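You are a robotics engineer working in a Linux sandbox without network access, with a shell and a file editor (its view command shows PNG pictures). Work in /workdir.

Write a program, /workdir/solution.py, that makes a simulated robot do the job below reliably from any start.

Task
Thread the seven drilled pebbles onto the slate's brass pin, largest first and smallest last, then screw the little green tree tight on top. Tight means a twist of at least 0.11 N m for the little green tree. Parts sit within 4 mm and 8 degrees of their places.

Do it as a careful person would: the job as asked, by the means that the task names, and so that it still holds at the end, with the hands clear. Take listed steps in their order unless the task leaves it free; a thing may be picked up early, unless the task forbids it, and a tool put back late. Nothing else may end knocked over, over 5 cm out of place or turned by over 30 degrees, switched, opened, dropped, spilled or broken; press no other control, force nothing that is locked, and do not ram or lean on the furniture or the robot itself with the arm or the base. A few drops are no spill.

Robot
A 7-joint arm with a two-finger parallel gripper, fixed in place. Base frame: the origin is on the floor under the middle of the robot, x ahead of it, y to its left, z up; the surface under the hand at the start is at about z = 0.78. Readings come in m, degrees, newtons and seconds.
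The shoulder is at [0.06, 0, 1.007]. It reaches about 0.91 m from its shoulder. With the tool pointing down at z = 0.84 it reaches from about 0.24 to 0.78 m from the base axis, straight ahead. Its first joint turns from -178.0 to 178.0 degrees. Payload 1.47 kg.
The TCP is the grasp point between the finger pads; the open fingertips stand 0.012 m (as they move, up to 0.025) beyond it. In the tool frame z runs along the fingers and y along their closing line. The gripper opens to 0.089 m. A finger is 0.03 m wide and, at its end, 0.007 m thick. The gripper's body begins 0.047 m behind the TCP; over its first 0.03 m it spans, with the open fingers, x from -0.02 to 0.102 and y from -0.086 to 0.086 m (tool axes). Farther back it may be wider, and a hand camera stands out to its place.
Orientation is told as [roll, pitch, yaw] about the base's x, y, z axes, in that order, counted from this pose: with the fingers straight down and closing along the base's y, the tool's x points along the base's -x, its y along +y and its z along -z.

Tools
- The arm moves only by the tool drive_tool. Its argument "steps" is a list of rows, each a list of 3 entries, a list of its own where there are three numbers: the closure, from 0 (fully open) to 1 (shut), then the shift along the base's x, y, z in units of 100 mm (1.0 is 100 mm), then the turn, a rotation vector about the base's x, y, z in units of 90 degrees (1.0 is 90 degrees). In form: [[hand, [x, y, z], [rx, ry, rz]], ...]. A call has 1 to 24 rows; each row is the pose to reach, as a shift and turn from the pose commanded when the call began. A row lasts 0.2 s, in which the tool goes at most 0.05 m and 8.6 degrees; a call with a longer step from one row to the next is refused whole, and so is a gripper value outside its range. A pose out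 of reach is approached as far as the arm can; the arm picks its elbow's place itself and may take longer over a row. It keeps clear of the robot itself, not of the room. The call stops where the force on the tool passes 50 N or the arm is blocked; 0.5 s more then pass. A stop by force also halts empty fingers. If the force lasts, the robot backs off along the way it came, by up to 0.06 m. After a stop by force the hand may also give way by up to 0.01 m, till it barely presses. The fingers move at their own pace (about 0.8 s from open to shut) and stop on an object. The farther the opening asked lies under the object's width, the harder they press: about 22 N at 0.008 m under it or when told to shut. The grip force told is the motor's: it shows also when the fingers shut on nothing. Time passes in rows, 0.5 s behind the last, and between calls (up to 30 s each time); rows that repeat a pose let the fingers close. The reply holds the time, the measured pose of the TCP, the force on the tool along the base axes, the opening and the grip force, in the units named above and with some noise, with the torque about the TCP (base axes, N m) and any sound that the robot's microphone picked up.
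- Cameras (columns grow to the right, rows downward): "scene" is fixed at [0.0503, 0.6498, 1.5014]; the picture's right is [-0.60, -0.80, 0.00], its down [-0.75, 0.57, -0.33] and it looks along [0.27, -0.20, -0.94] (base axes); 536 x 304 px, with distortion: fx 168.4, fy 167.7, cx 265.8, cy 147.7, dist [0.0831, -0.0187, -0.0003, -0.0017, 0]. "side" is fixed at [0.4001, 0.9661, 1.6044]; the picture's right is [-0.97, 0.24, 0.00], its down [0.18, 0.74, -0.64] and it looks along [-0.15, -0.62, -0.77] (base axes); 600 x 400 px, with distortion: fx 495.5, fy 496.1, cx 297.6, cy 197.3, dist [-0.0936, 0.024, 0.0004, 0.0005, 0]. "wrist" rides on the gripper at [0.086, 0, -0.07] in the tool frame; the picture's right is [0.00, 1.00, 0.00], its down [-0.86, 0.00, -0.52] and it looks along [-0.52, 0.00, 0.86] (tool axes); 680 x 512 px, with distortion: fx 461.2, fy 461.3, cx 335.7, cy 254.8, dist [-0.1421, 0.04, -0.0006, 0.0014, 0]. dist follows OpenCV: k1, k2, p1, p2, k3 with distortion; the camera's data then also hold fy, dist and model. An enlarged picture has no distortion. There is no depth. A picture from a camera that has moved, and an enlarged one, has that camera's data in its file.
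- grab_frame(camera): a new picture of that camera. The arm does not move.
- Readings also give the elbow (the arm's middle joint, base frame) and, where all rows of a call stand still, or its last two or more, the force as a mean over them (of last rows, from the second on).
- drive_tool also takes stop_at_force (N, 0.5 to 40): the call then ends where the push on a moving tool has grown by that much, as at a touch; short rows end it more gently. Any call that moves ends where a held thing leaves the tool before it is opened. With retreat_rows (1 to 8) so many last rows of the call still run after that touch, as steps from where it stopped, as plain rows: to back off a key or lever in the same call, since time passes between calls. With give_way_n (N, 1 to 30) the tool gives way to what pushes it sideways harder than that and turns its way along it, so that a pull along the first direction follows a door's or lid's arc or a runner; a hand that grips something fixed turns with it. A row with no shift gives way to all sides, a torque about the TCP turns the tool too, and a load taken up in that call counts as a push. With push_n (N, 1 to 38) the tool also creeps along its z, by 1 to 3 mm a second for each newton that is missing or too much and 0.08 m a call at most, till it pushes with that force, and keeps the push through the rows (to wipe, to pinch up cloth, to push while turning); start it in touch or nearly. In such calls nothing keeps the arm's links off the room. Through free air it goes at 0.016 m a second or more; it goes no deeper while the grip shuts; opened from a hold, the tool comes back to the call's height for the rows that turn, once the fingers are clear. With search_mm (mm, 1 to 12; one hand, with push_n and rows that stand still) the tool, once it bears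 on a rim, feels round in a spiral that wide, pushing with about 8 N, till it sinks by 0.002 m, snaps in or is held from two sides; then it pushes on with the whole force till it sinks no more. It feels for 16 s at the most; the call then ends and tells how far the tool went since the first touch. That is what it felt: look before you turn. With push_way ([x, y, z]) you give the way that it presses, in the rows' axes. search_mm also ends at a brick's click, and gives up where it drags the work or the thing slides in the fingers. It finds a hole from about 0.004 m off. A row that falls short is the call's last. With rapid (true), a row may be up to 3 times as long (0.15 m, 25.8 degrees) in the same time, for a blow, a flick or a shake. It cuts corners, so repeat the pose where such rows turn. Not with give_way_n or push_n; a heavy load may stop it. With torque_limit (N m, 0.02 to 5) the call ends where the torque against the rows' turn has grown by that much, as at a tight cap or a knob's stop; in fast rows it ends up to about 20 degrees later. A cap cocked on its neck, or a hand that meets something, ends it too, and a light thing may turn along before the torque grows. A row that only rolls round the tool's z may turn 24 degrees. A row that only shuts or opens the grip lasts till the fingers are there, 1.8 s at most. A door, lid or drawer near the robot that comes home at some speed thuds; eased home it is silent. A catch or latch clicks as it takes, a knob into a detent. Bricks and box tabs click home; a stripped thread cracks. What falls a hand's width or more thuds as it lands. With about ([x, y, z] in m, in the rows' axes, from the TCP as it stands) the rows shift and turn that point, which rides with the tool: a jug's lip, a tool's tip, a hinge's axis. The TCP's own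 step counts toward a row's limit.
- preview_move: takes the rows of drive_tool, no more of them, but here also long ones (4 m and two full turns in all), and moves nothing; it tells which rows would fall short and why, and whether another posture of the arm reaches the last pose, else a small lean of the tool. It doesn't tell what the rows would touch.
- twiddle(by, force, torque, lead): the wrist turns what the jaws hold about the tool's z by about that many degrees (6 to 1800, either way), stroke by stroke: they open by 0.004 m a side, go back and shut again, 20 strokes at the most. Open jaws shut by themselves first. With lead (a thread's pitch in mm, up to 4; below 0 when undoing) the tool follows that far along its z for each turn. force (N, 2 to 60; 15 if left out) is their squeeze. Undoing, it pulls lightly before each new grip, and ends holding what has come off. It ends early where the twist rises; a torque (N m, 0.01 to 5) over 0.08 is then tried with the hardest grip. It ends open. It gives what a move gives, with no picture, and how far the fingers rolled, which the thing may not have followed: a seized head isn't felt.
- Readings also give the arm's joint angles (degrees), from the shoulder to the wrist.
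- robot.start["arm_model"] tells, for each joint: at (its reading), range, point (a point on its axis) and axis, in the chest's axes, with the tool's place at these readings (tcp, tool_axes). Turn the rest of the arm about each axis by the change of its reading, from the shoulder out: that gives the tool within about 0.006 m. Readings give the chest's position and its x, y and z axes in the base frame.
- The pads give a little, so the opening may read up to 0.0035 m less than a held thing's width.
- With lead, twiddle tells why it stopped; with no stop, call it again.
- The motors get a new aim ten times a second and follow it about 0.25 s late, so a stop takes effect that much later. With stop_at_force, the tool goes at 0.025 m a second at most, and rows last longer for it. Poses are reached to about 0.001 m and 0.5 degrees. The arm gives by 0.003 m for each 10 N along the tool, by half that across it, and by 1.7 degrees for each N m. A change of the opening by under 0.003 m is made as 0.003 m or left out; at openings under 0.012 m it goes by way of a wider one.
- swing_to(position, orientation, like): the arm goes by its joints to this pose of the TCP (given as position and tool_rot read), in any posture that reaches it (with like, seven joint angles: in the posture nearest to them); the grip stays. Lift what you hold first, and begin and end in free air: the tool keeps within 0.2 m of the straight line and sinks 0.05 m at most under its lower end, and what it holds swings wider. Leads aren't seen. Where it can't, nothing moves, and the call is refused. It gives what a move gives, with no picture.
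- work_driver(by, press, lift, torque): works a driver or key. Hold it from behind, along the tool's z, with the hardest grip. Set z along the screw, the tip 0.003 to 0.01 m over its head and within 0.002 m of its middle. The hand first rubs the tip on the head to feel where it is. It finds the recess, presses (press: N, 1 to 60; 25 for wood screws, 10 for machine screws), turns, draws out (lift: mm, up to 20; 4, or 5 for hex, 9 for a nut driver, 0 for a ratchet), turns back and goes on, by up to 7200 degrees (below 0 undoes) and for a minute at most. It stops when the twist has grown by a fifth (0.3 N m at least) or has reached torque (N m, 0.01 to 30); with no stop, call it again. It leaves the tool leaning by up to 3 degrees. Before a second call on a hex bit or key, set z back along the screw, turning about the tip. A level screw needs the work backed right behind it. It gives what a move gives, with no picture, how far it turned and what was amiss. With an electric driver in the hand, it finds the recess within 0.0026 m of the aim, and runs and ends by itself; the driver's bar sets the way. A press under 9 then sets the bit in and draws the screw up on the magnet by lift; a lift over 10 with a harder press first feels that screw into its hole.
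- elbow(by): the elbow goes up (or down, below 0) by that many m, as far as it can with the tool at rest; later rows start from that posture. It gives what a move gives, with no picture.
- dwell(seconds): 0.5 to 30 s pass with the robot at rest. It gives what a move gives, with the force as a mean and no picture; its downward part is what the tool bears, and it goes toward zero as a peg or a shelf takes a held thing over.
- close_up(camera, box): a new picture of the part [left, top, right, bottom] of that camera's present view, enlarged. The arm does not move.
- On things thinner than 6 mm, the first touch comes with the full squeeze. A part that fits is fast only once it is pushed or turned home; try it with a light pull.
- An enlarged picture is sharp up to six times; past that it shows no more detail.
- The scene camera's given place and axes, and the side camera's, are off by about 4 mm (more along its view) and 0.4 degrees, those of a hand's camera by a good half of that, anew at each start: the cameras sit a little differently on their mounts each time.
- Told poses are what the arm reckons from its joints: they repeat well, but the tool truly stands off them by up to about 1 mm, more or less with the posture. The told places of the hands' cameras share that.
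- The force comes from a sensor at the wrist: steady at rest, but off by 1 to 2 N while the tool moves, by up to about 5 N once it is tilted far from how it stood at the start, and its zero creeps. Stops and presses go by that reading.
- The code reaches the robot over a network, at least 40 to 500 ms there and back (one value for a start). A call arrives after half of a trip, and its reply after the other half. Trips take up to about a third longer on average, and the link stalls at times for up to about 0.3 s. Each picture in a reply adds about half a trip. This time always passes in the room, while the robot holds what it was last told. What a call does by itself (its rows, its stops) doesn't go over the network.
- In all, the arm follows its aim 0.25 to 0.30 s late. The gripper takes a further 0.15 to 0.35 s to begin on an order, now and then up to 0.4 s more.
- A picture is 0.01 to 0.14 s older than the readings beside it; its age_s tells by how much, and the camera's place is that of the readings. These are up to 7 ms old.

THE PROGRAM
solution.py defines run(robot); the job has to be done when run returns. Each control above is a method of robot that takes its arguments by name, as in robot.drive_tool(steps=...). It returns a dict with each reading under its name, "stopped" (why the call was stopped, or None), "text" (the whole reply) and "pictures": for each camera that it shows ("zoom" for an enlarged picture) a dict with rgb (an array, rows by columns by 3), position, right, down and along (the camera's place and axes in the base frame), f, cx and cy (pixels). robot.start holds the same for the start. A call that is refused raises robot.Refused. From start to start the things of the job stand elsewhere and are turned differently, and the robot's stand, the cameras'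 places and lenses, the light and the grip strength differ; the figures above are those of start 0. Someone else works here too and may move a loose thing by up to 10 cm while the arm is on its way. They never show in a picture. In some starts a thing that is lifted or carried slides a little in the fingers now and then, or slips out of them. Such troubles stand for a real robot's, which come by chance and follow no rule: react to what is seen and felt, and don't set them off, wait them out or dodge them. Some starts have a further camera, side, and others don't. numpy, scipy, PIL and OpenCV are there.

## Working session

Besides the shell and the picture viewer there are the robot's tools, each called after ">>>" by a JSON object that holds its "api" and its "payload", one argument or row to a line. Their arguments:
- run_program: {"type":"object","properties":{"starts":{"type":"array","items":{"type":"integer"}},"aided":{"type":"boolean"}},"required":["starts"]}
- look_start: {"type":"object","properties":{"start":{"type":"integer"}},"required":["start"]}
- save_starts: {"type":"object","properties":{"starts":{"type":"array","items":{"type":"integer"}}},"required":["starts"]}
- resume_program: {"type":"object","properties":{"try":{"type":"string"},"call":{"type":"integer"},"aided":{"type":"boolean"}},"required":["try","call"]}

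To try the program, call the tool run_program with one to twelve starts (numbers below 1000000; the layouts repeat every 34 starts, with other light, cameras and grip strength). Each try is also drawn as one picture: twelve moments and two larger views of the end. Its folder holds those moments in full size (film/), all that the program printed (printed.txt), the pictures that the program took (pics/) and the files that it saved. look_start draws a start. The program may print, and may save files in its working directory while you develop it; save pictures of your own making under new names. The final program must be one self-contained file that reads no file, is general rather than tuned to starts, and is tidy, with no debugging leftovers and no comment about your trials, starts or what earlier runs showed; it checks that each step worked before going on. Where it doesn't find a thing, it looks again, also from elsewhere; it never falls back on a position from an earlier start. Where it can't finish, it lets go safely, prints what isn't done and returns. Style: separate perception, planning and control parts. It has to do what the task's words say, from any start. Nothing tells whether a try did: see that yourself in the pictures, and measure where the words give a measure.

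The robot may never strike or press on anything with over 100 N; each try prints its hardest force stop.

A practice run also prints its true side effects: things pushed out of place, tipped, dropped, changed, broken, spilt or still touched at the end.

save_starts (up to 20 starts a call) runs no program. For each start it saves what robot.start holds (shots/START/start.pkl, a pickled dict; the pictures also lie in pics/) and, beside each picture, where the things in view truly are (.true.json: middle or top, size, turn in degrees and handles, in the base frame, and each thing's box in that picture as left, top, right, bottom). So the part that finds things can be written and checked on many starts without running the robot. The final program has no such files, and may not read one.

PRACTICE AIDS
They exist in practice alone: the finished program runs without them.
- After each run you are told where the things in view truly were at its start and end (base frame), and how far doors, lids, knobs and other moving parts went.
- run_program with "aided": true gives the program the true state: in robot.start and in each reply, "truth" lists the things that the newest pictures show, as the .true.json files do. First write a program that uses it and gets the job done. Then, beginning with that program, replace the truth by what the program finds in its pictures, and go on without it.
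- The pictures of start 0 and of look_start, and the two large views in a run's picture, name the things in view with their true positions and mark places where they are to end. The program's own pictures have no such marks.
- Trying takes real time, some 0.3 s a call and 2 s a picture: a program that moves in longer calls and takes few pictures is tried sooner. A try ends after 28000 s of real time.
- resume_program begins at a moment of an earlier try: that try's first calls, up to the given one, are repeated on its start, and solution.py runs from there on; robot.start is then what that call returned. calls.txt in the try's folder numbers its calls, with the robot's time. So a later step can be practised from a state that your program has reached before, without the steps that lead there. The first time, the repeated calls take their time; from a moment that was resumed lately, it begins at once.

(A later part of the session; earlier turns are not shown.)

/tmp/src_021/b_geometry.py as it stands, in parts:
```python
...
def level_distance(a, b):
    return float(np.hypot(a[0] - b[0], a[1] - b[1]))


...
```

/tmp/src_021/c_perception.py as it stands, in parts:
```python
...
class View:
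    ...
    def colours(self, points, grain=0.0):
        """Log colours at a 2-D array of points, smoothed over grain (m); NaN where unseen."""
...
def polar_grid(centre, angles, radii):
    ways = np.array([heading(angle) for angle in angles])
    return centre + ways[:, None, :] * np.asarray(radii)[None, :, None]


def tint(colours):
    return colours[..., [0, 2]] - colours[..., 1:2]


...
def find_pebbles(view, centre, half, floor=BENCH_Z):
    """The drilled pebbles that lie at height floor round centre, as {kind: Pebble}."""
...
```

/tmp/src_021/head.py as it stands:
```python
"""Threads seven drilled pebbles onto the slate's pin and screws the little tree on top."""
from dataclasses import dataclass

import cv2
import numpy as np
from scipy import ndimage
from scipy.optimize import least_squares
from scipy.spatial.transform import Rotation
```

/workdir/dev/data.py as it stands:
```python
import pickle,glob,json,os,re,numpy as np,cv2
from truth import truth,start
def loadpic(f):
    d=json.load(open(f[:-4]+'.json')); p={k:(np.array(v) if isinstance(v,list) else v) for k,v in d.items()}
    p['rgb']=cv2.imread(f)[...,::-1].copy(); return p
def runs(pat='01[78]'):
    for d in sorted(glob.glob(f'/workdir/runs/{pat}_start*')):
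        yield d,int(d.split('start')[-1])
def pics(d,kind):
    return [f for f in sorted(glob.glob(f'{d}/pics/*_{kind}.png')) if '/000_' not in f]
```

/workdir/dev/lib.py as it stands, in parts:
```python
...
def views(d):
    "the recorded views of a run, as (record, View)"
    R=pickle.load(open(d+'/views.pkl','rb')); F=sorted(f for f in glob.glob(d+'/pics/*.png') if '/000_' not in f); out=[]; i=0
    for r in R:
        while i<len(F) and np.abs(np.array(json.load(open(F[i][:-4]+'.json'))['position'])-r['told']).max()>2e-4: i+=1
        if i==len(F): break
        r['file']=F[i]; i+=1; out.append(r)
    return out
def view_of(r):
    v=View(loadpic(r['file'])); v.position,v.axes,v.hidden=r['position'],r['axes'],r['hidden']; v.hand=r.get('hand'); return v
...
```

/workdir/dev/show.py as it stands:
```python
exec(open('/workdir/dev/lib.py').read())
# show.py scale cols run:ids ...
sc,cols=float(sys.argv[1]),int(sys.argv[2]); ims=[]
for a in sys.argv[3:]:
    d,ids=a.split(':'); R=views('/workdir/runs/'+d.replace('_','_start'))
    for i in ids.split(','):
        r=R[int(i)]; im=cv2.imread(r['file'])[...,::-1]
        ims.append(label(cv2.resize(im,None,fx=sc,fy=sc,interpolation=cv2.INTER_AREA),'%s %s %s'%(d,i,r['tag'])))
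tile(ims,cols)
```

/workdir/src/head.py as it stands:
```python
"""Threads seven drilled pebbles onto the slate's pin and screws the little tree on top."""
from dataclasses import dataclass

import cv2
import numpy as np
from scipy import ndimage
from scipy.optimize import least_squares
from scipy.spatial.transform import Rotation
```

>>> {"api": "resume_program", "payload": {
  "try": "022_start32",
  "call": 52,
  "aided": true
}}

```text
start 32: the program ran to its end; ended at 91 s after 13 calls; force stops 0; side effects: cairn grey is still touched; picture: runs/024_start32/film.png
truly, at the start (base frame, m): slate cairn base middle [0.253, 0.486, 0.857], turned -48.0 degrees; grey drilled pebble middle [0.208, 0.345, 0.789], turned -135.0 degrees; red drilled pebble middle [0.163, 0.578, 0.789], turned 76.0 degrees; white drilled pebble middle [-0.047, 0.631, 0.789], turned -60.0 degrees; green drilled pebble middle [0.447, 0.348, 0.788], turned -11.0 degrees; black drilled pebble middle [0.411, 0.425, 0.788], turned 78.0 degrees; yellow drilled pebble middle [0.122, 0.388, 0.788], turned 159.0 degrees; blue drilled pebble middle [0.099, 0.668, 0.788], turned 27.0 degrees; little green tree middle [0.298, 0.587, 0.799], turned 146.0 degrees; coiler crank middle [0.348, 0.649, 0.899], turned to 0.0 degrees (shut 0.0, open 360.0); bead dish middle [0.495, 0.637, 0.806], turned -45.0 degrees; pliers middle [0.593, 0.498, 0.788], turned 45.0 degrees; tree pendant in its resin mould middle [0.601, 0.396, 0.786], turned -45.0 degrees; coiler reel middle [0.337, 0.762, 0.82], turned to 0.0 degrees (shut 0.0, open 360.0); twisted copper offcut middle [0.447, 0.737, 0.781], turned -45.0 degrees
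truly, at the end (base frame, m): slate cairn base middle [0.299, 0.413, 0.857], turned -48.0 degrees; grey drilled pebble middle [0.247, 0.44, 1.07], turned -113.0 degrees; red drilled pebble middle [0.163, 0.578, 0.789], turned 76.0 degrees; white drilled pebble middle [-0.047, 0.631, 0.789], turned -60.0 degrees; green drilled pebble middle [0.447, 0.348, 0.788], turned -11.0 degrees; black drilled pebble middle [0.411, 0.425, 0.788], turned 78.0 degrees; yellow drilled pebble middle [0.122, 0.388, 0.788], turned 159.0 degrees; blue drilled pebble middle [0.099, 0.668, 0.788], turned 27.0 degrees; little green tree middle [0.298, 0.587, 0.799], turned 146.0 degrees; coiler crank middle [0.348, 0.649, 0.899], turned to 0.0 degrees (shut 0.0, open 360.0); bead dish middle [0.495, 0.637, 0.806], turned -45.0 degrees; coiler reel middle [0.337, 0.762, 0.82], turned to 0.0 degrees (shut 0.0, open 360.0)
truly, parts that move: coiler crank turns from 0 (shut) to 360 (open) degrees: 0 at the start, 0 to 0 on the way, 0 at the end; coiler reel turns from 0 (shut) to 360 (open) degrees: 0 at the start, 0 to 0 on the way, 0 at the end
[ 95.7 -20.9   5.1 151.7 111.  -40.1 -71.6] [0.2034, 0.3415, 0.99]
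[ 83. -27.   1. 153.  96. -14. -70.] ok [ 84. -26.   1. 153.  96. -14. -71.] [0.0501, -0.0832, 1.293]
[ 77. -29.  -0. 154.  88.  -0. -69.] ok [ 76. -29.   1. 154.  91.   0. -72.] [0.035, -0.0942, 1.2879]
[ 74. -31.  -1. 155.  84.   6. -69.] ok [ 75. -31.  -2. 155.  86.   6. -70.] [0.0339, -0.101, 1.2861]
[ 71. -32.  -2. 155.  81.  13. -69.] ok [ 71. -32.  -2. 155.  82.  13. -70.] [0.025, -0.1051, 1.283]
[ 68. -34.  -3. 156.  77.  19. -68.] ok [ 69. -34.  -4. 156.  77.  19. -69.] [0.0218, -0.1119, 1.2801]
[ 65. -35.  -4. 156.  73.  26. -68.] ok [ 66. -35.  -4. 156.  73.  26. -68.] [0.0118, -0.1159, 1.2769]
[ 66. -29.  -3. 146.  55.  35. -51.] ok [ 64. -29.  -2. 146.  55.  35. -51.] [0.02, -0.0878, 1.2892]
[ 66. -24.  -2. 136.  36.  44. -34.] ok [ 65. -23.  -1. 135.  37.  44. -34.] [0.0312, -0.062, 1.2969]
[ 67. -12.   0. 115.   0.  61.   0.] ok [ 64. -12.   2. 115.   0.  61.  -0.] [0.0539, -0.008, 1.305]
[ 80. -28.   1. 154.  92.  -7. -70.] refused
[ 96. -21.   5. 152. 111. -40. -72.] refused
True [ 64.6 -12.    2.3 115.    0.6  60.9  -0.4] [0.2481, 0.4451, 1.0867] [0.0539, -0.008, 1.305] 3, -0.11, -0.03]
opening: 0.0563
grip_force: 22.1
joint angles: [64.6, -12.0, 2.3, 115.0, 0.6, 60.9, -0.4]
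elbow: [0.0539, -0.008, 1.305]
joints allow a turn about the tool's z of: [180.0, -180.0]
chest position: [0.0001, 0.0002, 1.007]
chest axes: [[1.0, 0.0, 0.0], [0.0, 1.0, 0.0], [0.0, 0.0, 1.0]]
[ 67. -12.   0. 115.   0.  61.   0.] ok [ 65. -12.   2. 115.   1.  61.  -0.] [0.0539, -0.008, 1.305]
```

```bash
cd /workdir && awk '/== thread blue/{c++} c>=1' runs/022_start21/log.txt | grep -v -E 'slide|hole|cheapest|pin ' | cut -c1-165 | head -95
```

```text
== thread blue
swing 523.5 [0.3528, 0.562, 0.9953] [7.8, 26.2, -150.3] F [0.6, 0.4, 0.3] M [-0.08, 0.14, -0.01] op 0.0889 q [70, 20, -1, 93, -28, 55, 55] [ 71.  20.  -2.  93. -27. 
swing 525.7 [0.2502, 0.7429, 0.996] [0.2, 31.2, -104.3] F [0.5, 0.1, -0.1] M [-0.03, 0.07, 0.03] op 0.0889 q [75, 39, 2, 70, -2, 40, 1] [76. 39. -0. 70. -0. 40.  0.]
view 68 look_again 525.7 drift [-0.1 -0.6  0.7]
!! trouble: it isn't where it was
== thread blue
swing 528.6 [0.4339, 0.3512, 0.9903] [0.0, 31.5, -136.7] F [1.0, -0.6, -0.3] M [0.07, 0.13, 0.06] op 0.0889 q [44, -10, 0, 137, 0, 22, 0] [ 43. -10.  -0. 137.  -0.  
view 70 tops_stack 528.6 drift [-0.1  0.   0.6]
   on the stack blue ('yellow', 0.37)
swing 531.7 [0.1702, 0.429, 1.0943] [-0.3, 31.2, -104.4] F [0.5, 0.1, -0.4] M [-0.01, 0.1, 0.04] op 0.0889 q [74, -30, 1, 136, 2, 43, -1] [ 76. -30.  -0. 136.  -0.  
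view 71 overviews 531.7 drift [ 0.4 -0.5 -1. ]
   seen blue [0.032  0.4936 0.795 ] yaw 144 score 0.68 err [-0.   0.6] yaw -1 tilt 0 z 0.788
   seen tree [0.2498 0.3133 0.7982] yaw 79 score 1.00 err [-1.2 -1.7] yaw 1 tilt 80 z 0.799
swing 534.0 [0.0339, 0.4567, 0.9942] [-0.1, 31.2, -86.8] F [0.7, -0.3, 0.0] M [0.01, 0.1, 0.04] op 0.0889 q [92, -22, 2, 147, 2, 24, -1] [ 93. -22.  -0. 147.  -0.  2
view 72 look_again 534.0 drift [ 0.1 -0.4 -1.2]
   seen blue [0.032  0.4926 0.795 ] yaw 141 score 0.75 err [-0.  -0.4] yaw -4 tilt 0 z 0.788
   grasp [0.0379 0.4878 0.8088] aside 48 lean 49 width 0.0273 [  75.   -9.    3.  135.   64.   49. -106.]
swing 536.3 [0.0355, 0.4728, 0.994] [-5.6, 28.4, -65.8] F [0.8, -0.5, -0.6] M [0.09, 0.15, 0.02] op 0.0889 q [83, -14, 4, 136, 30, 39, -49] [ 84. -15.   3. 136.  30.
swing 539.1 [0.0379, 0.4878, 0.9896] [0.0, 49.2, -38.9] F [0.2, -0.6, -0.6] M [0.08, 0.09, -0.04] op 0.0889 q [75, -9, 3, 135, 64, 49, -106] [  75.   -9.    3.  135.
drive 541.2 [0.0379, 0.4879, 0.9897] [0.0, 49.2, -38.9] F [0.5, -0.5, -0.8] M [0.1, 0.13, -0.02] op 0.0433 q [75, -9, 3, 135, 64, 49, -106]    
drive 547.0 [0.0375, 0.4878, 0.8692] [0.0, 49.2, -38.9] F [0.6, -0.2, -0.4] M [0.04, 0.11, 0.02] op 0.0433 q [75, 6, 5, 138, 81, 42, -128] {'stop_at_force': 6}   
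view 73 look_again 547.0 drift [-0.3 -0.7  0.4]
   seen blue [0.032  0.4926 0.795 ] yaw 144 score 0.62 err [-0.  -0.4] yaw -1 tilt 0 z 0.788
   grasp [0.0381 0.4881 0.8088] aside 51 lean 49 width 0.0273 [  74.   -8.    3.  133.   63.   52. -107.]
drive 548.8 [0.0376, 0.4879, 0.8588] [0.0, 49.2, -36.1] F [0.0, -0.7, -0.4] M [0.08, 0.06, -0.06] op 0.0433 q [75, 8, 4, 136, 80, 44, -130]    
drive 551.9 [0.038, 0.4881, 0.8089] [0.0, 49.2, -36.1] F [0.4, -0.7, -0.7] M [0.1, 0.12, -0.04] op 0.0433 q [74, 16, 5, 135, 86, 42, -139] {'stop_at_force': 6}   
drive 553.7 [0.0379, 0.4881, 0.809] [0.0, 49.2, -36.1] F [0.4, -0.6, -0.5] M [0.1, 0.12, -0.05] op 0.0273 q [74, 16, 5, 135, 86, 42, -139]    
drive 556.0 [0.0379, 0.4879, 0.9895] [0.0, 49.2, -36.1] F [0.0, -0.5, -1.2] M [0.09, 0.11, -0.05] op 0.0273 q [71, -8, 6, 133, 64, 52, -108]    
swing 557.6 [0.2143, 0.4368, 0.9962] [0.6, 49.2, -49.9] F [5.2, -4.2, -0.2] M [0.31, 0.44, 0.09] op 0.0 q [49, -9, 3, 133, 59, 60, -111] [  41.   -9.    3.  132.   5
!! trouble: it slipped out of the fingers
== thread blue
drive 559.6 [0.2073, 0.4398, 0.9971] [0.2, 49.2, -49.6] F [0.1, -0.2, -0.6] M [0.06, 0.07, -0.01] op 0.016 q [49, -9, 3, 133, 59, 61, -111]    
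drive 561.9 [0.2073, 0.4398, 0.9971] [0.2, 49.2, -49.6] F [0.1, -0.3, -0.5] M [0.06, 0.06, -0.02] op 0.0885 q [49, -9, 3, 133, 59, 61, -111]    
swing 564.2 [0.3206, 0.3956, 0.9948] [-6.2, 24.4, -98.3] F [0.6, -0.1, -0.1] M [0.0, 0.11, 0.03] op 0.0885 q [47, -12, 3, 131, 26, 46, -49] [ 48. -12.   2. 131.  26.
swing 566.1 [0.433, 0.3517, 0.9902] [-0.3, 31.3, -137.0] F [0.8, -0.2, -0.1] M [0.0, 0.11, 0.04] op 0.0885 q [42, -10, 1, 137, 1, 22, 0] [ 43. -10.  -0. 137.  -0.  2
view 75 tops_stack 566.1 drift [-0.8 -0.6  0.6]
   on the stack blue ('yellow', 0.38)
swing 569.5 [0.0345, 0.456, 1.0949] [0.2, 31.3, -86.7] F [0.2, -0.4, 0.0] M [0.02, 0.04, 0.01] op 0.0885 q [91, -27, 2, 134, 1, 42, -1] [ 93. -27.  -0. 134.  -0.  42
view 76 views_round 569.5 drift [ 0.6 -0.1 -0.4]
swing 571.9 [0.0346, 0.4429, 1.0959] [0.3, 31.3, -86.7] F [0.8, -0.1, 0.2] M [-0.03, 0.12, 0.05] op 0.0885 q [91, -30, 2, 136, 1, 43, -1] [ 93. -30.  -0. 136.  -0.  
view 77 overviews 571.9 drift [-0.   0.1  0.2]
   seen blue [0.3391 0.392  0.795 ] yaw 33 score 0.19 err [ 10.1 -12. ] yaw -3 tilt 90 z 0.794
swing 574.4 [0.3177, 0.3618, 0.9944] [-0.1, 31.2, -125.5] F [0.9, 0.0, 0.4] M [-0.04, 0.15, 0.05] op 0.0885 q [54, -25, 0, 149, 1, 24, 0] [ 55. -25.  -0. 149.  -0.  
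view 78 look_again 574.4 drift [-0.1 -0.4 -0.5]
!! trouble: it isn't where it was
== thread blue
swing 576.1 [0.4341, 0.3517, 0.9898] [-0.1, 31.0, -136.8] F [0.5, -0.2, 0.2] M [-0.02, 0.08, 0.02] op 0.0885 q [46, -10, -3, 137, -1, 22, 1] [ 43. -10.  -0. 137.  -0
view 80 tops_stack 576.1 drift [-0.1 -0.1  0.1]
   on the stack blue ('yellow', 0.4)
swing 578.2 [0.3171, 0.3627, 1.0963] [0.0, 31.3, -125.5] F [1.1, 0.6, 0.8] M [-0.12, 0.16, 0.02] op 0.0885 q [52, -30, 2, 136, 2, 43, -1] [ 55. -30.  -0. 136.  -0.  
view 81 views_round 578.2 drift [-0.6 -0.1 -0.3]
swing 580.0 [0.3172, 0.3613, 1.0948] [0.1, 31.2, -125.5] F [0.5, 0.3, 0.3] M [-0.07, 0.1, 0.0] op 0.0885 q [52, -30, 2, 136, 2, 43, -1] [ 55. -30.  -0. 136.  -0.  43
view 82 overviews 580.0 drift [ 0.2 -0.2 -0.4]
swing 582.8 [0.4561, 0.5572, 1.0961] [-0.2, 31.1, -125.6] F [1.1, 0.4, 0.0] M [-0.08, 0.16, 0.02] op 0.0885 q [55, 18, -1, 85, 0, 46, 0] [55. 18. -0. 86. -0. 45.  0.
view 83 overviews 582.8 drift [ 0.2 -0.2 -0.6]
swing 586.0 [0.6797, 0.286, 1.0947] [0.1, 31.1, -155.5] F [0.6, 0.0, 0.1] M [-0.03, 0.1, 0.01] op 0.0885 q [24, 18, 0, 86, -1, 46, 1] [25. 18. -0. 86. -0. 45.  0.]  
view 84 overviews 586.0 drift [-1.3  2.5 -0.4]
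   seen blue [0.8427 0.4662 0.795 ] yaw 141 score 0.20 err [513.7  62.2] yaw -75 tilt 90 z 0.794
swing 589.6 [0.7593, 0.4165, 0.9954] [-0.1, 31.3, -149.6] F [0.2, 0.1, -0.4] M [-0.02, 0.03, 0.0] op 0.0885 q [30, 56, 2, 41, -2, 52, 1] [31. 56. -0. 40. -0. 52.  0.
view 85 look_again 589.6 drift [-0.1 -0.4  0.5]
   seen blue [0.7207 0.5272 0.795 ] yaw 30 score 0.13 err [391.7 123.2] yaw -6 tilt 90 z 0.794
   grasp [0.7147 0.5226 0.8088] aside -1 lean 49 width 0.0278 [39. 49. -0. 64. -1. 18.  2.]
swing 591.7 [0.7141, 0.5224, 0.9897] [0.0, 49.0, -141.9] F [0.8, -0.1, -0.4] M [0.0, 0.1, 0.05] op 0.0885 q [39, 49, 0, 64, -1, 18, 2] [39. 49. -0. 64. -1. 18.  2.] 
drive 594.6 [0.7149, 0.5222, 0.99] [-0.1, 49.1, -142.0] F [0.8, 0.2, -0.2] M [-0.04, 0.08, 0.03] op 0.0437 q [38, 49, 0, 64, -1, 18, 2]    
drive 600.3 [0.715, 0.5225, 0.8689] [-0.1, 49.1, -142.0] F [0.4, 0.5, -0.2] M [-0.05, 0.05, -0.02] op 0.0437 q [39, 59, 0, 67, -2, 5, 2] {'stop_at_force': 6}   
view 86 look_again 600.3 drift [ 0.3 -0.2  0.2]
!! trouble: it isn't where it was
== thread blue
drive 602.6 [0.7148, 0.5224, 0.9893] [-0.1, 49.1, -142.0] F [0.6, 0.1, -0.1] M [-0.03, 0.07, 0.01] op 0.0437 q [38, 49, 0, 64, -2, 18, 2]    
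drive 604.7 [0.7148, 0.5223, 0.9896] [-0.1, 49.1, -142.0] F [0.6, 0.1, -0.2] M [-0.02, 0.07, 0.02] op 0.0889 q [38, 49, 0, 64, -2, 18, 2]    
swing 607.1 [0.4332, 0.3522, 0.9903] [0.1, 31.2, -136.8] F [0.5, 0.0, -0.2] M [-0.02, 0.08, 0.02] op 0.0889 q [39, -10, 4, 137, 1, 22, -1] [ 43. -10.  -0. 137.  -0. 
view 88 tops_stack 607.1 drift [ 0.2 -0.3 -0.2]
   on the stack blue ('yellow', 0.39)
swing 609.3 [0.4056, 0.2763, 1.095] [-0.2, 31.3, -141.5] F [0.3, 0.3, 0.0] M [-0.06, 0.07, -0.01] op 0.0889 q [40, -30, -1, 136, 0, 43, 0] [ 39. -30.  -0. 136.  -0. 
view 89 overviews 609.3 drift [-0.3 -0.1  0.1]
swing 612.2 [0.5938, 0.4264, 1.0943] [-0.1, 31.2, -141.4] F [0.5, -0.3, 0.1] M [0.02, 0.11, 0.03] op 0.0889 q [39, 18, 0, 86, 0, 45, 0] [39. 18. -0. 86. -0. 45.  0.]
view 90 overviews 612.2 drift [-0.1 -0.1 -0.2]
   seen blue [0.6776 0.4523 0.795 ] yaw 141 score 0.15 err [348.6  48.3] yaw -75 tilt 90 z 0.794
swing 615.0 [0.6474, 0.4306, 0.9956] [-0.3, 31.2, -143.7] F [0.7, 0.2, 0.3] M [-0.06, 0.11, 0.01] op 0.0889 q [36, 30, 0, 84, 1, 35, -1] [36. 30. -0. 84. -0. 35.  0.
view 91 look_again 615.0 drift [-0.3 -0.2  0.4]
   seen blue [0.6786 0.4523 0.795 ] yaw 144 score 0.20 err [349.6  48.3] yaw -72 tilt 90 z 0.794
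   grasp [0.6743 0.4465 0.8085] aside 18 lean 49 width 0.0350 [ 20.  34.  20.  90.  26.  13. -45.]
swing 617.5 [0.6747, 0.4464, 0.99] [0.2, 49.1, -126.1] F [0.3, 0.1, -0.3] M [0.0, 0.02, 0.0] op 0.0889 q [19, 34, 21, 90, 24, 13, -44] [ 20.  34.  20.  90.  26.  13.
drive 620.2 [0.6746, 0.4464, 0.9899] [0.2, 49.1, -126.1] F [0.4, 0.3, -0.1] M [-0.04, 0.05, 0.0] op 0.0507 q [19, 34, 21, 90, 24, 13, -44]    
drive 625.9 [0.6745, 0.446, 0.8683] [0.2, 49.1, -126.1] F [0.3, 0.3, 0.0] M [-0.05, 0.06, 0.0] op 0.0507 q [14, 47, 30, 92, 24, -1, -53] {'stop_at_force': 6}   
view 92 look_again 625.9 drift [ 0.2 -0.6 -0.2]
   seen blue [0.7026 0.4753 0.795 ] yaw 45 score 0.29 err [373.6  71.3] yaw 9 tilt 90 z 0.794
   grasp [0.6972 0.4699 0.8088] aside 9 lean 49 width 0.0273 [ 32.  38.   6.  82.  18.  12. -26.]
!! trouble: it lies otherwise than thought
== thread blue
drive 628.3 [0.6741, 0.447, 0.9896] [0.2, 49.1, -126.1] F [0.5, 0.3, 0.0] M [-0.06, 0.08, 0.02] op 0.0507 q [18, 34, 22, 90, 23, 12, -43]    
drive 630.5 [0.6742, 0.4468, 0.9896] [0.2, 49.1, -126.1] F [0.6, 0.1, 0.2] M [-0.06, 0.1, 0.04] op 0.0889 q [18, 34, 22, 90, 23, 12, -43]    
swing 632.3 [0.673, 0.4536, 0.9956] [0.2, 31.4, -143.2] F [0.5, 0.4, -0.2] M [-0.06, 0.07, -0.01] op 0.0889 q [36, 38, 0, 72, 0, 39, 0] [36. 38. -0. 72. -0. 39.  0.]
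view 93 look_again 632.3 drift [ 0.2 -0.1 -0.3]
   seen blue [0.8006 0.4643 0.795 ] yaw 111 score 0.19 err [471.6  60.3] yaw 75 tilt 90 z 0.794
```

```bash
cd /workdir && python3 dev/show.py 0.5 4 022_21:77,78,81,85,91,92,94,95,96,97,102,110; awk '/== thread blue/{c++} c>=1' runs/022_start21/log.txt | grep -E 'seen|grasp|!!|view' | cut -c1-125 | sed -n '46,90p'
```

```text
view 93 look_again 632.3 drift [ 0.2 -0.1 -0.3]
   seen blue [0.8006 0.4643 0.795 ] yaw 111 score 0.19 err [471.6  60.3] yaw 75 tilt 90 z 0.794
   grasp [0.7938 0.4617 0.8085] aside -11 lean 49 width 0.0350 [ 35.  62.  -4.  42. -13.  30.  23.]
!! trouble: the hand was stopped on its way
view 94 look_again 647.4 drift [ 0.  -0.  -0.2]
   seen blue [0.6906 0.4653 0.795 ] yaw 48 score 0.18 err [361.6  61.3] yaw 12 tilt 90 z 0.794
   grasp [0.6855 0.4597 0.8088] aside 12 lean 49 width 0.0273 [ 29.  36.   9.  86.  24.  12. -35.]
view 95 look_again 657.2 drift [ 0.1 -0.1  0.6]
   seen blue [0.7026 0.4763 0.795 ] yaw 45 score 0.29 err [373.6  72.3] yaw 9 tilt 90 z 0.794
   grasp [0.6972 0.4709 0.8088] aside 9 lean 49 width 0.0273 [ 32.  39.   6.  82.  18.  12. -25.]
view 96 sight_pin 672.0 drift [-0.1  0.1 -0. ]
view 97 line_up 672.0 drift [-0.1  0.2 -0. ]
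view 98 line_up 675.4 drift [ 0.4 -1.3  0.2]
view 99 line_up 678.1 drift [-0.1 -0.5 -0.3]
!! not down
view 100 sight_pin 687.4 drift [-0.1 -0.3 -0. ]
view 101 line_up 687.4 drift [-0.1 -0.3 -0. ]
view 102 line_up 691.0 drift [-0.1 -0.4 -0.3]
view 103 line_up 693.8 drift [ 0.1 -0.9 -0.1]
view 104 line_up 696.4 drift [-0.2 -0.1 -0.4]
view 105 line_up 699.1 drift [ 0.4 -0.5 -0.1]
!! not down
view 106 sight_pin 708.4 drift [-0.1 -0.3  0.2]
view 107 line_up 708.4 drift [-0.1 -0.3  0.2]
view 108 line_up 712.0 drift [ 0.1 -0.6  0.1]
view 109 line_up 714.6 drift [ 0.5 -0.3  0.4]
!! not down
!! trouble: the pebble doesn't go down the pin
view 110 sight_pin 734.8 drift [ 0.2 -0.2  0.3]
view 111 tops_stack 734.8 drift [ 0.2 -0.3  0. ]
view 112 views_round 738.1 drift [ 0.2 -0.4 -0.3]
   seen blue [1.0261 0.3541 0.795 ] yaw 105 score 0.20 err [697.1 -49.9] yaw 69 tilt 90 z 0.794
!! trouble: the camera can't get there
!! trouble: the camera can't get there
!! trouble: the camera can't get there
!! trouble: the camera can't get there
!! trouble: the camera can't get there
```

View /workdir/dev/a.jpg

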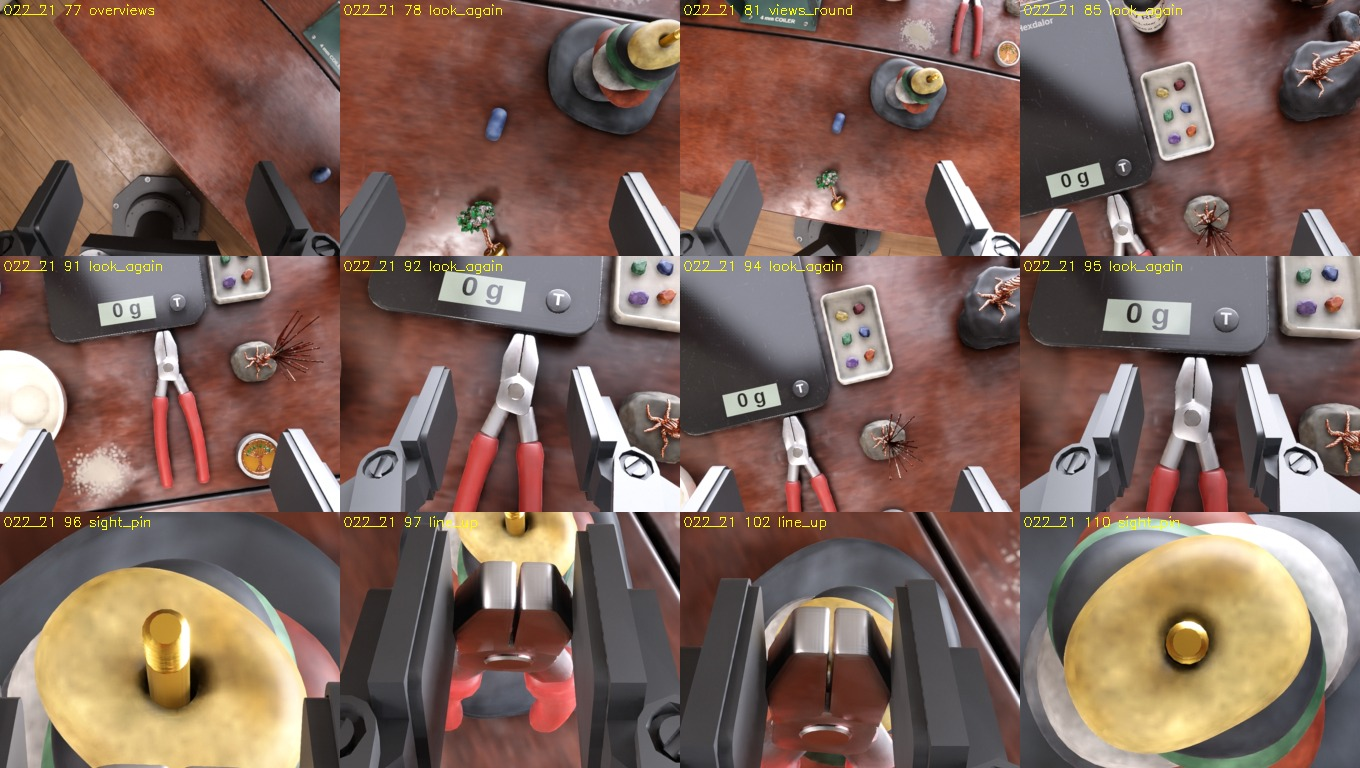

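```bash
cd /workdir && cat > dev/scores.py <<'E'
import glob,re,sys,numpy as np,collections
D=collections.defaultdict(list)
for f in sum([glob.glob('/workdir/runs/%s_*/log.txt'%b) for b in sys.argv[1:]],[]):
    for l in open(f):
        if l.startswith('view'): tag=l.split()[2]; vid=l.split()[1]
        m=re.match(r'   seen (\w+) .* score ([\d.]+) err \[ *(\S+) +(\S+) *\]',l)
        if m: D[(m.group(1),'close' if tag=='look_again' else 'far',np.hypot(float(m.group(3)),float(m.group(4)))<12)].append((float(m.group(2)),f.split('/')[3][4:].replace('start','')+':'+vid))
for k in sorted(D):
    v=sorted(D[k]); print(k,len(v),('low '+str(v[:4])+' med %.2f'%v[len(v)//2][0]) if k[2] else 'high '+str(v[-5:]))
E
python3 dev/scores.py 021 022 | tr -d "'"
```

```text
(black, close, np.False_) 2 high [(0.54, 7:56), (0.55, 7:57)]
(black, close, np.True_) 36 low [(0.4, 7:45), (0.49, 7:50), (0.54, 2:31), (0.56, 2:38)] med 0.65
(black, far, np.False_) 1 high [(0.31, 7:55)]
(black, far, np.True_) 30 low [(0.46, 24:0), (0.47, 2:2), (0.5, 26:0), (0.5, 32:0)] med 0.62
(blue, close, np.False_) 6 high [(0.18, 21:94), (0.19, 21:93), (0.2, 21:91), (0.29, 21:92), (0.29, 21:95)]
(blue, close, np.True_) 35 low [(0.51, 1:67), (0.54, 1:65), (0.59, 1:72), (0.59, 3:174)] med 0.67
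(blue, far, np.False_) 9 high [(0.2, 21:84), (0.22, 21:1), (0.27, 32:1), (0.29, 21:5), (0.36, 24:6)]
(blue, far, np.True_) 28 low [(0.51, 26:0), (0.51, 26:1), (0.52, 32:4), (0.55, 0:3)] med 0.65
(green, close, np.True_) 40 low [(0.29, 25:40), (0.29, 25:42), (0.44, 21:40), (0.44, 2:32)] med 0.56
(green, far, np.True_) 27 low [(0.26, 1:0), (0.43, 2:3), (0.48, 25:0), (0.51, 17:0)] med 0.58
(grey, close, np.True_) 76 low [(0.48, 9:19), (0.51, 32:22), (0.51, 7:15), (0.52, 11:11)] med 0.61
(grey, far, np.False_) 1 high [(0.14, 24:0)]
(grey, far, np.True_) 43 low [(0.46, 11:0), (0.48, 32:0), (0.49, 13:0), (0.54, 17:0)] med 0.67
(red, close, np.True_) 30 low [(0.31, 7:21), (0.32, 7:22), (0.33, 11:16), (0.34, 2:16)] med 0.43
(red, far, np.False_) 1 high [(0.18, 1:1)]
(red, far, np.True_) 23 low [(0.19, 25:0), (0.2, 7:0), (0.2, 7:1), (0.22, 2:0)] med 0.33
(tree, close, np.False_) 8 high [(0.38, 25:42), (0.41, 9:18), (0.46, 17:78), (0.48, 17:37), (0.83, 17:38)]
(tree, close, np.True_) 29 low [(0.66, 11:52), (0.74, 1:77), (0.76, 25:74), (0.77, 2:55)] med 0.90
(tree, far, np.False_) 2 high [(0.27, 17:77), (0.46, 17:50)]
(tree, far, np.True_) 26 low [(0.73, 11:3), (0.74, 26:0), (0.77, 3:0), (0.79, 24:0)] med 0.93
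(white, close, np.True_) 32 low [(0.52, 21:27), (0.57, 7:28), (0.6, 17:29), (0.6, 1:37)] med 0.71
(white, far, np.False_) 1 high [(0.21, 13:1)]
(white, far, np.True_) 20 low [(0.25, 13:2), (0.65, 17:0), (0.65, 21:0), (0.65, 9:0)] med 0.73
(yellow, close, np.False_) 1 high [(0.27, 7:40)]
(yellow, close, np.True_) 39 low [(0.37, 0:48), (0.39, 25:59), (0.43, 25:60), (0.47, 32:16)] med 0.56
(yellow, far, np.True_) 36 low [(0.27, 0:3), (0.32, 17:0), (0.41, 13:0), (0.42, 24:0)] med 0.50
```

```bash
cd /workdir && python3 dev/show.py 0.5 4 022_7:40,45,55,56,57,60 022_25:40,42 022_24:6 022_9:18 022_17:78,50; grep -E 'seen|grasp|!!|view' runs/022_start7/log.txt | awk '/view 39/{c=1} c' | cut -c1-125 | head -64
```

```text
view 39 look_again 291.8 drift [ 0.3 -0.4  0.2]
   seen black [0.415  0.5603 0.796 ] yaw 87 score 0.59 err [ 1.  -0.7] yaw -7 tilt 0 z 0.788
   grasp [0.4148 0.5573 0.809 ] aside -150 lean -20 width 0.0369 [ 54.  24.   1.  87.  13.  53. 141.]
view 40 look_again 303.3 drift [0.8 0.  0. ]
   seen yellow [0.414  0.5603 0.795 ] yaw 135 score 0.27 err [209.  130.3] yaw -28 tilt 0 z 0.788
!! trouble: it isn't where it was
view 41 sight_pin 311.1 drift [ 0.3  0.3 -0.3]
view 42 tops_stack 311.1 drift [ 0.4  0.2 -0.2]
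view 43 views_round 313.1 drift [ 0.8 -0.2 -0.4]
   seen black [0.4144 0.5602 0.796 ] yaw 90 score 0.61 err [ 0.4 -0.8] yaw -4 tilt 0 z 0.788
   seen yellow [0.2064 0.4302 0.795 ] yaw 168 score 0.42 err [1.4 0.2] yaw 5 tilt 0 z 0.788
view 44 look_again 315.0 drift [ 0.3  0.2 -0.1]
   seen black [0.4144 0.5602 0.796 ] yaw 87 score 0.62 err [ 0.4 -0.8] yaw -7 tilt 0 z 0.788
   grasp [0.4144 0.5602 0.8053] aside -151 lean 0 width 0.0369 [ 58.  43.   0.  51.   0.  86. 151.]
view 45 look_again 327.1 drift [0.8 0.2 0.1]
   seen black [0.4144 0.5602 0.796 ] yaw 96 score 0.40 err [ 0.4 -0.8] yaw 2 tilt 0 z 0.788
   grasp [0.4144 0.5602 0.8053] aside -142 lean 0 width 0.0369 [ 58.  43.   0.  51.   0.  86. 142.]
!! trouble: it has to be taken anew at a handier place
!! trouble: it slipped out of the fingers
view 46 sight_pin 345.0 drift [-0.5  0.3 -0.3]
view 47 tops_stack 345.0 drift [-0.3  0.4 -0.3]
view 48 views_round 347.1 drift [ 0.6 -0.3 -0.7]
   seen black [0.4144 0.5581 0.796 ] yaw 111 score 0.60 err [0.4 0.1] yaw -3 tilt 0 z 0.788
   seen yellow [0.2054 0.4311 0.795 ] yaw 171 score 0.43 err [0.4 1.1] yaw 8 tilt 0 z 0.788
view 49 look_again 349.0 drift [-0.5 -0.1 -0.1]
   seen black [0.4144 0.5581 0.796 ] yaw 108 score 0.60 err [0.4 0.1] yaw -6 tilt 0 z 0.788
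   grasp [0.4144 0.5581 0.8053] aside -130 lean 0 width 0.0369 [ 58.  43.   0.  52.   0.  85. 130.]
view 50 look_again 360.4 drift [ 1.  -0.1 -0.4]
   seen black [0.4154 0.5581 0.796 ] yaw 114 score 0.49 err [1.4 0.1] yaw 0 tilt 0 z 0.788
   grasp [0.4154 0.5581 0.8053] aside -123 lean 0 width 0.0369 [ 57.  43.   0.  52.   0.  85. 123.]
!! trouble: it has to be taken anew at a handier place
!! trouble: it slipped out of the fingers
view 51 sight_pin 377.6 drift [-0.   0.   0.2]
view 52 tops_stack 377.6 drift [ 0.3 -0.1  0.2]
view 53 views_round 379.9 drift [ 0.3 -0.3 -0.3]
   seen yellow [0.2053 0.4299 0.795 ] yaw 171 score 0.47 err [ 0.3 -0.1] yaw 8 tilt 0 z 0.788
view 54 overviews 381.8 drift [-0.2 -0.6 -0.1]
view 55 overviews 384.4 drift [ 0.1  0.1 -0.2]
   seen black [0.3752 0.2537 0.796 ] yaw 18 score 0.31 err [ -38.8 -304.3] yaw 84 tilt 0 z 0.788
   seen yellow [0.2052 0.4307 0.795 ] yaw 168 score 0.55 err [0.2 0.7] yaw 5 tilt 0 z 0.788
view 56 look_again 386.4 drift [ 0.4 -0.1 -0.5]
   seen black [0.3752 0.2537 0.796 ] yaw 21 score 0.54 err [ -38.8 -304.3] yaw 87 tilt 0 z 0.788
   grasp [0.3687 0.2512 0.8084] aside -18 lean 49 width 0.0369 [ 68. -19.   1. 149. 107. -35. -74.]
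view 57 look_again 397.4 drift [ 0.6  0.1 -0.1]
   seen black [0.3752 0.2537 0.796 ] yaw 18 score 0.55 err [ -38.8 -304.3] yaw 84 tilt 0 z 0.788
   grasp [0.3685 0.2515 0.8084] aside -21 lean 49 width 0.0369 [ 69. -17.   1. 148. 107. -38. -72.]
view 58 sight_pin 411.6 drift [ 0.4 -0.1  0.5]
view 59 line_up 411.6 drift [ 0.3 -0.   0.5]
view 60 line_up 414.9 drift [ 0.7 -0.1  0.1]
view 61 tops_stack 439.2 drift [ 0.8  0.4 -0.3]
view 62 look_again 443.4 drift [ 0.1 -0.3  0.1]
   seen yellow [0.2052 0.4297 0.795 ] yaw 162 score 0.47 err [ 0.2 -0.3] yaw -1 tilt 0 z 0.788
   grasp [0.1982 0.432  0.8087] aside -90 lean 49 width 0.0319 [ 96.   7.  -2. 113. -44.  85. 126.]
view 63 look_again 455.5 drift [ 0.4  0.1 -0.3]
   seen yellow [0.2052 0.4307 0.795 ] yaw 165 score 0.49 err [0.2 0.7] yaw 2 tilt 0 z 0.788
   grasp [0.1981 0.4326 0.8087] aside -87 lean 49 width 0.0319 [ 96.   6.  -2. 115. -46.  83. 125.]
view 64 sight_pin 467.4 drift [ 0.8  0.2 -0.1]
view 65 line_up 467.4 drift [ 0.8  0.2 -0.1]
view 66 line_up 470.7 drift [ 0.5  0.3 -0.1]
view 67 line_up 473.1 drift [ 0.4  0.2 -0.3]
view 68 tops_stack 492.4 drift [ 0.8  0.3 -0.1]
view 69 look_again 496.6 drift [0.1 0.1 1. ]
   seen blue [0.1491 0.6383 0.795 ] yaw 12 score 0.66 err [0.1 0.3] yaw 9 tilt 0 z 0.788
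   grasp [0.1417 0.6367 0.8088] aside -71 lean 49 width 0.0273 [100.  30.  -4.  85. -51.  70. 105.]
```

View /workdir/dev/a.jpg

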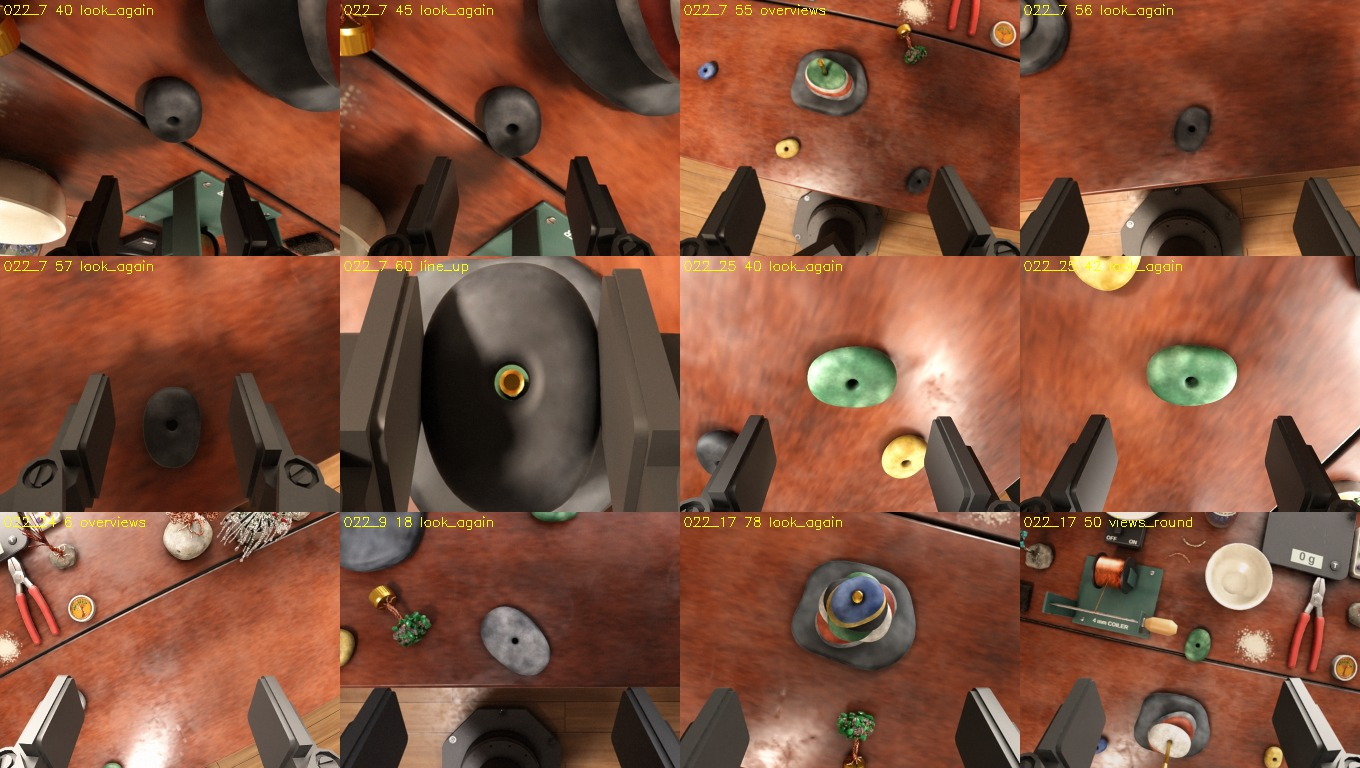

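```bash
cd /workdir && tail -6 runs/022_start1/log.txt | cut -c1-190; grep -E 'grasp|^==' runs/022_start13/log.txt | cut -c1-120 | uniq | head -40; for d in runs/022_*; do echo $(basename $d) $(grep torque_limit $d/log.txt | awk -F'[][]' '{split($4,r,", "); split($6,f,", "); h=sqrt(f[1]^2+f[2]^2); if(h>m)m=h; n++; rot=$4} END{print n, "strokes; max lateral", m, "rot", rot}'); done
```

```text
drive 911.9 [0.2888, 0.5991, 0.985] [0.2, 0.3, -139.3] F [1.2, 0.6, 3.8] M [-0.03, -0.04, 0.2] op 0.0428 q [72, 36, -5, 64, 2, 80, 27]    
   twist 0.264 turn 77 [1.15 0.71 3.82]
drive 913.7 [0.2887, 0.5994, 0.9819] [0.1, 0.0, -139.7] F [0.1, 0.0, 0.7] M [0.01, 0.01, 0.01] op 0.0564 q [72, 36, -5, 64, 3, 80, 28]    
drive 915.7 [0.2887, 0.5994, 0.9819] [0.1, 0.0, -139.7] F [0.1, 0.3, 0.7] M [-0.03, 0.01, 0.01] op 0.0724 q [72, 36, -5, 64, 3, 80, 28]    
drive 917.7 [0.2876, 0.5976, 1.0815] [0.1, 0.1, -139.7] F [-0.1, -0.1, 0.4] M [0.03, -0.02, 0.0] op 0.0724 q [70, 49, -4, 26, 3, 106, 28]   OUT 
END [] True 917.7
== survey
== calibrate
== thread grey
   grasp [0.2265 0.3405 0.8067] aside 80 lean 49 width 0.0564 [  36.  -11.    1.  134.   48.   80. -125.]
== thread red
   grasp [0.224  0.4811 0.8072] aside -113 lean 49 width 0.0515 [ 90.  30.  -2.  80. -36. 103. 132.]
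   grasp [0.2238 0.4808 0.8072] aside -110 lean 49 width 0.0515 [ 90.  28.  -2.  83. -37. 101. 131.]
== thread white
   grasp [0.0571 0.534  0.8077] aside -45 lean 49 width 0.0465 [106.  -2.  -4. 128. -66.  44. 103.]
   grasp [0.0579 0.5343 0.8077] aside -48 lean 49 width 0.0465 [107.  -1.  -4. 126. -64.  47. 104.]
== thread green
   grasp [0.484  0.1456 0.8081] aside -4 lean 49 width 0.0415 [  9. -25.  20. 160.  36.  -6. -22.]
   grasp [0.4841 0.1452 0.8081] aside -1 lean 49 width 0.0415 [ 17. -25.   4. 162.   8.  -7.  -4.]
== thread green
   grasp [0.4847 0.1445 0.8081] aside 2 lean 49 width 0.0415 [ 24. -25. -11. 162. -20.  -7.  12.]
   grasp [0.4846 0.1448 0.8081] aside -1 lean 49 width 0.0415 [ 17. -25.   4. 162.   7.  -7.  -4.]
== thread black
   grasp [0.4887 0.4259 0.8084] aside -67 lean 49 width 0.0376 [ 63.  20.  -4.  99. -54.  65. 107.]
   grasp [0.4889 0.4273 0.8084] aside -70 lean 49 width 0.0376 [ 64.  22.  -4.  96. -52.  68. 108.]
== thread yellow
   grasp [0.1696 0.6268 0.8086] aside 59 lean 49 width 0.0325 [  63.   22.    4.   97.   56.   58. -102.]
   grasp [0.1706 0.6278 0.8086] aside 59 lean 49 width 0.0325 [  63.   22.    4.   97.   56.   58. -102.]
== thread blue
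   grasp [0.3121 0.5218 0.8088] aside -52 lean 49 width 0.0273 [ 81.   9.  -4. 115. -61.  50. 103.]
   grasp [0.3119 0.5226 0.8088] aside -58 lean 49 width 0.0273 [ 82.  11.  -4. 111. -58.  57. 106.]
== fit_tree
   grasp [0.1423 0.4462 0.808 ] aside 117 lean -10 width 0.0254 [  84.   -7.   -0.  122.  -11.   61. -108.]
   grasp [0.1395 0.4458 0.808 ] aside 117 lean -10 width 0.0254 [  85.   -7.   -0.  122.  -11.   61. -108.]
022_start1 16 strokes; max lateral 1.3 rot 0.0, 0.0, -120.1
022_start13 16 strokes; max lateral 3.39559 rot 0.0, -0.1, -142.8
022_start17 16 strokes; max lateral 3.41321 rot -0.1, -0.2, -101.0
022_start2 16 strokes; max lateral 3.22025 rot 0.1, -0.2, -140.8
022_start21 strokes; max lateral rot
022_start24 16 strokes; max lateral 4.60435 rot 0.0, 24.2, -96.9
022_start25 16 strokes; max lateral 1.26491 rot -0.1, 0.0, -144.0
022_start26 16 strokes; max lateral 2.72947 rot 0.0, 24.1, -117.9
022_start3 strokes; max lateral rot
022_start32 strokes; max lateral rot
022_start7 16 strokes; max lateral 3.32415 rot 0.2, 0.0, -96.9
022_start9 16 strokes; max lateral 2.78568 rot 0.0, 0.0, -126.4
```

```bash
cd /workdir && cat > dev/t_tint.py <<'E'
exec(open('/workdir/dev/lib.py').read())
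import collections
D=collections.defaultdict(list)
for d in sorted(glob.glob('/workdir/runs/02[12]_start*')):
    for n,r in enumerate(views(d)):
        if r['tag']!='look_again' or r['position'][2]<1.08: continue
        v=view_of(r)
        F=find_pebbles(v,v.position,0.13)
        for k,p in F.items():
            t=[t for t in r['truth'] or [] if t['name']==k.name+' drilled pebble']
            ok=bool(t) and level_distance(t[0]['centre'],p.hole)<0.006
            if level_distance(v.position,p.hole)>0.03 and ok: continue
            c=v.colours(polar_grid(p.hole,np.arange(0,360,10.),np.arange(0.006,0.0125,0.001)))
            D[k.name,ok].append((p.score,*np.nanmedian(tint(c),axis=(0,1)),np.nanmedian(c[...,1])))
for k in sorted(D):
    a=np.array(D[k]); print(k,len(a),'min',a.min(0),'med',np.median(a,0),'max',a.max(0))
E
time python3 dev/t_tint.py
```

```text
('black', False) 4 min [ 0.113  0.028 -0.117  4.046] med [ 0.17   0.047 -0.049  4.503] max [ 0.558  0.127 -0.038  4.595]
('black', True) 18 min [ 0.597 -0.011 -0.098  4.339] med [ 0.666  0.054 -0.03   4.571] max [0.74  0.106 0.081 4.729]
('blue', False) 8 min [ 0.1   -0.035 -0.067  3.924] med [ 0.12   0.034 -0.018  5.183] max [0.24  0.071 0.024 5.456]
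('blue', True) 18 min [ 0.608 -0.124  0.183  4.626] med [ 0.691 -0.082  0.24   4.943] max [ 0.751 -0.051  0.3    5.066]
('green', False) 2 min [ 0.129  0.068 -0.125  4.668] med [ 0.13   0.096 -0.1    4.73 ] max [ 0.131  0.124 -0.074  4.792]
('green', True) 20 min [ 0.49  -0.351 -0.428  4.623] med [ 0.595 -0.296 -0.32   4.948] max [ 0.662 -0.241 -0.214  5.201]
('grey', False) 3 min [ 0.126  0.043 -0.095  4.753] med [ 0.281  0.065 -0.069  5.077] max [ 0.441  0.075 -0.016  5.344]
('grey', True) 38 min [ 0.6    0.006 -0.11   4.937] med [ 0.672  0.044 -0.023  5.3  ] max [0.736 0.102 0.041 5.423]
('red', True) 13 min [ 0.326  0.603 -0.378  4.495] med [ 0.436  0.646 -0.33   4.707] max [ 0.482  0.717 -0.202  4.918]
('white', False) 7 min [ 0.117  0.019 -0.047  3.933] med [ 0.164  0.042 -0.026  4.513] max [0.225 0.062 0.043 5.11 ]
('white', True) 16 min [ 0.63   0.    -0.112  5.339] med [ 0.773  0.032 -0.037  5.527] max [ 0.814  0.081 -0.002  5.571]
('yellow', False) 1 min [ 0.132  0.329 -0.134  4.464] med [ 0.132  0.329 -0.134  4.464] max [ 0.132  0.329 -0.134  4.464]
('yellow', True) 17 min [ 0.372  0.002 -0.572  5.117] med [ 0.592  0.164 -0.492  5.331] max [ 0.633  0.192 -0.432  5.567]
real	0m22.413s
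user	0m16.084s
sys	0m5.950s
```

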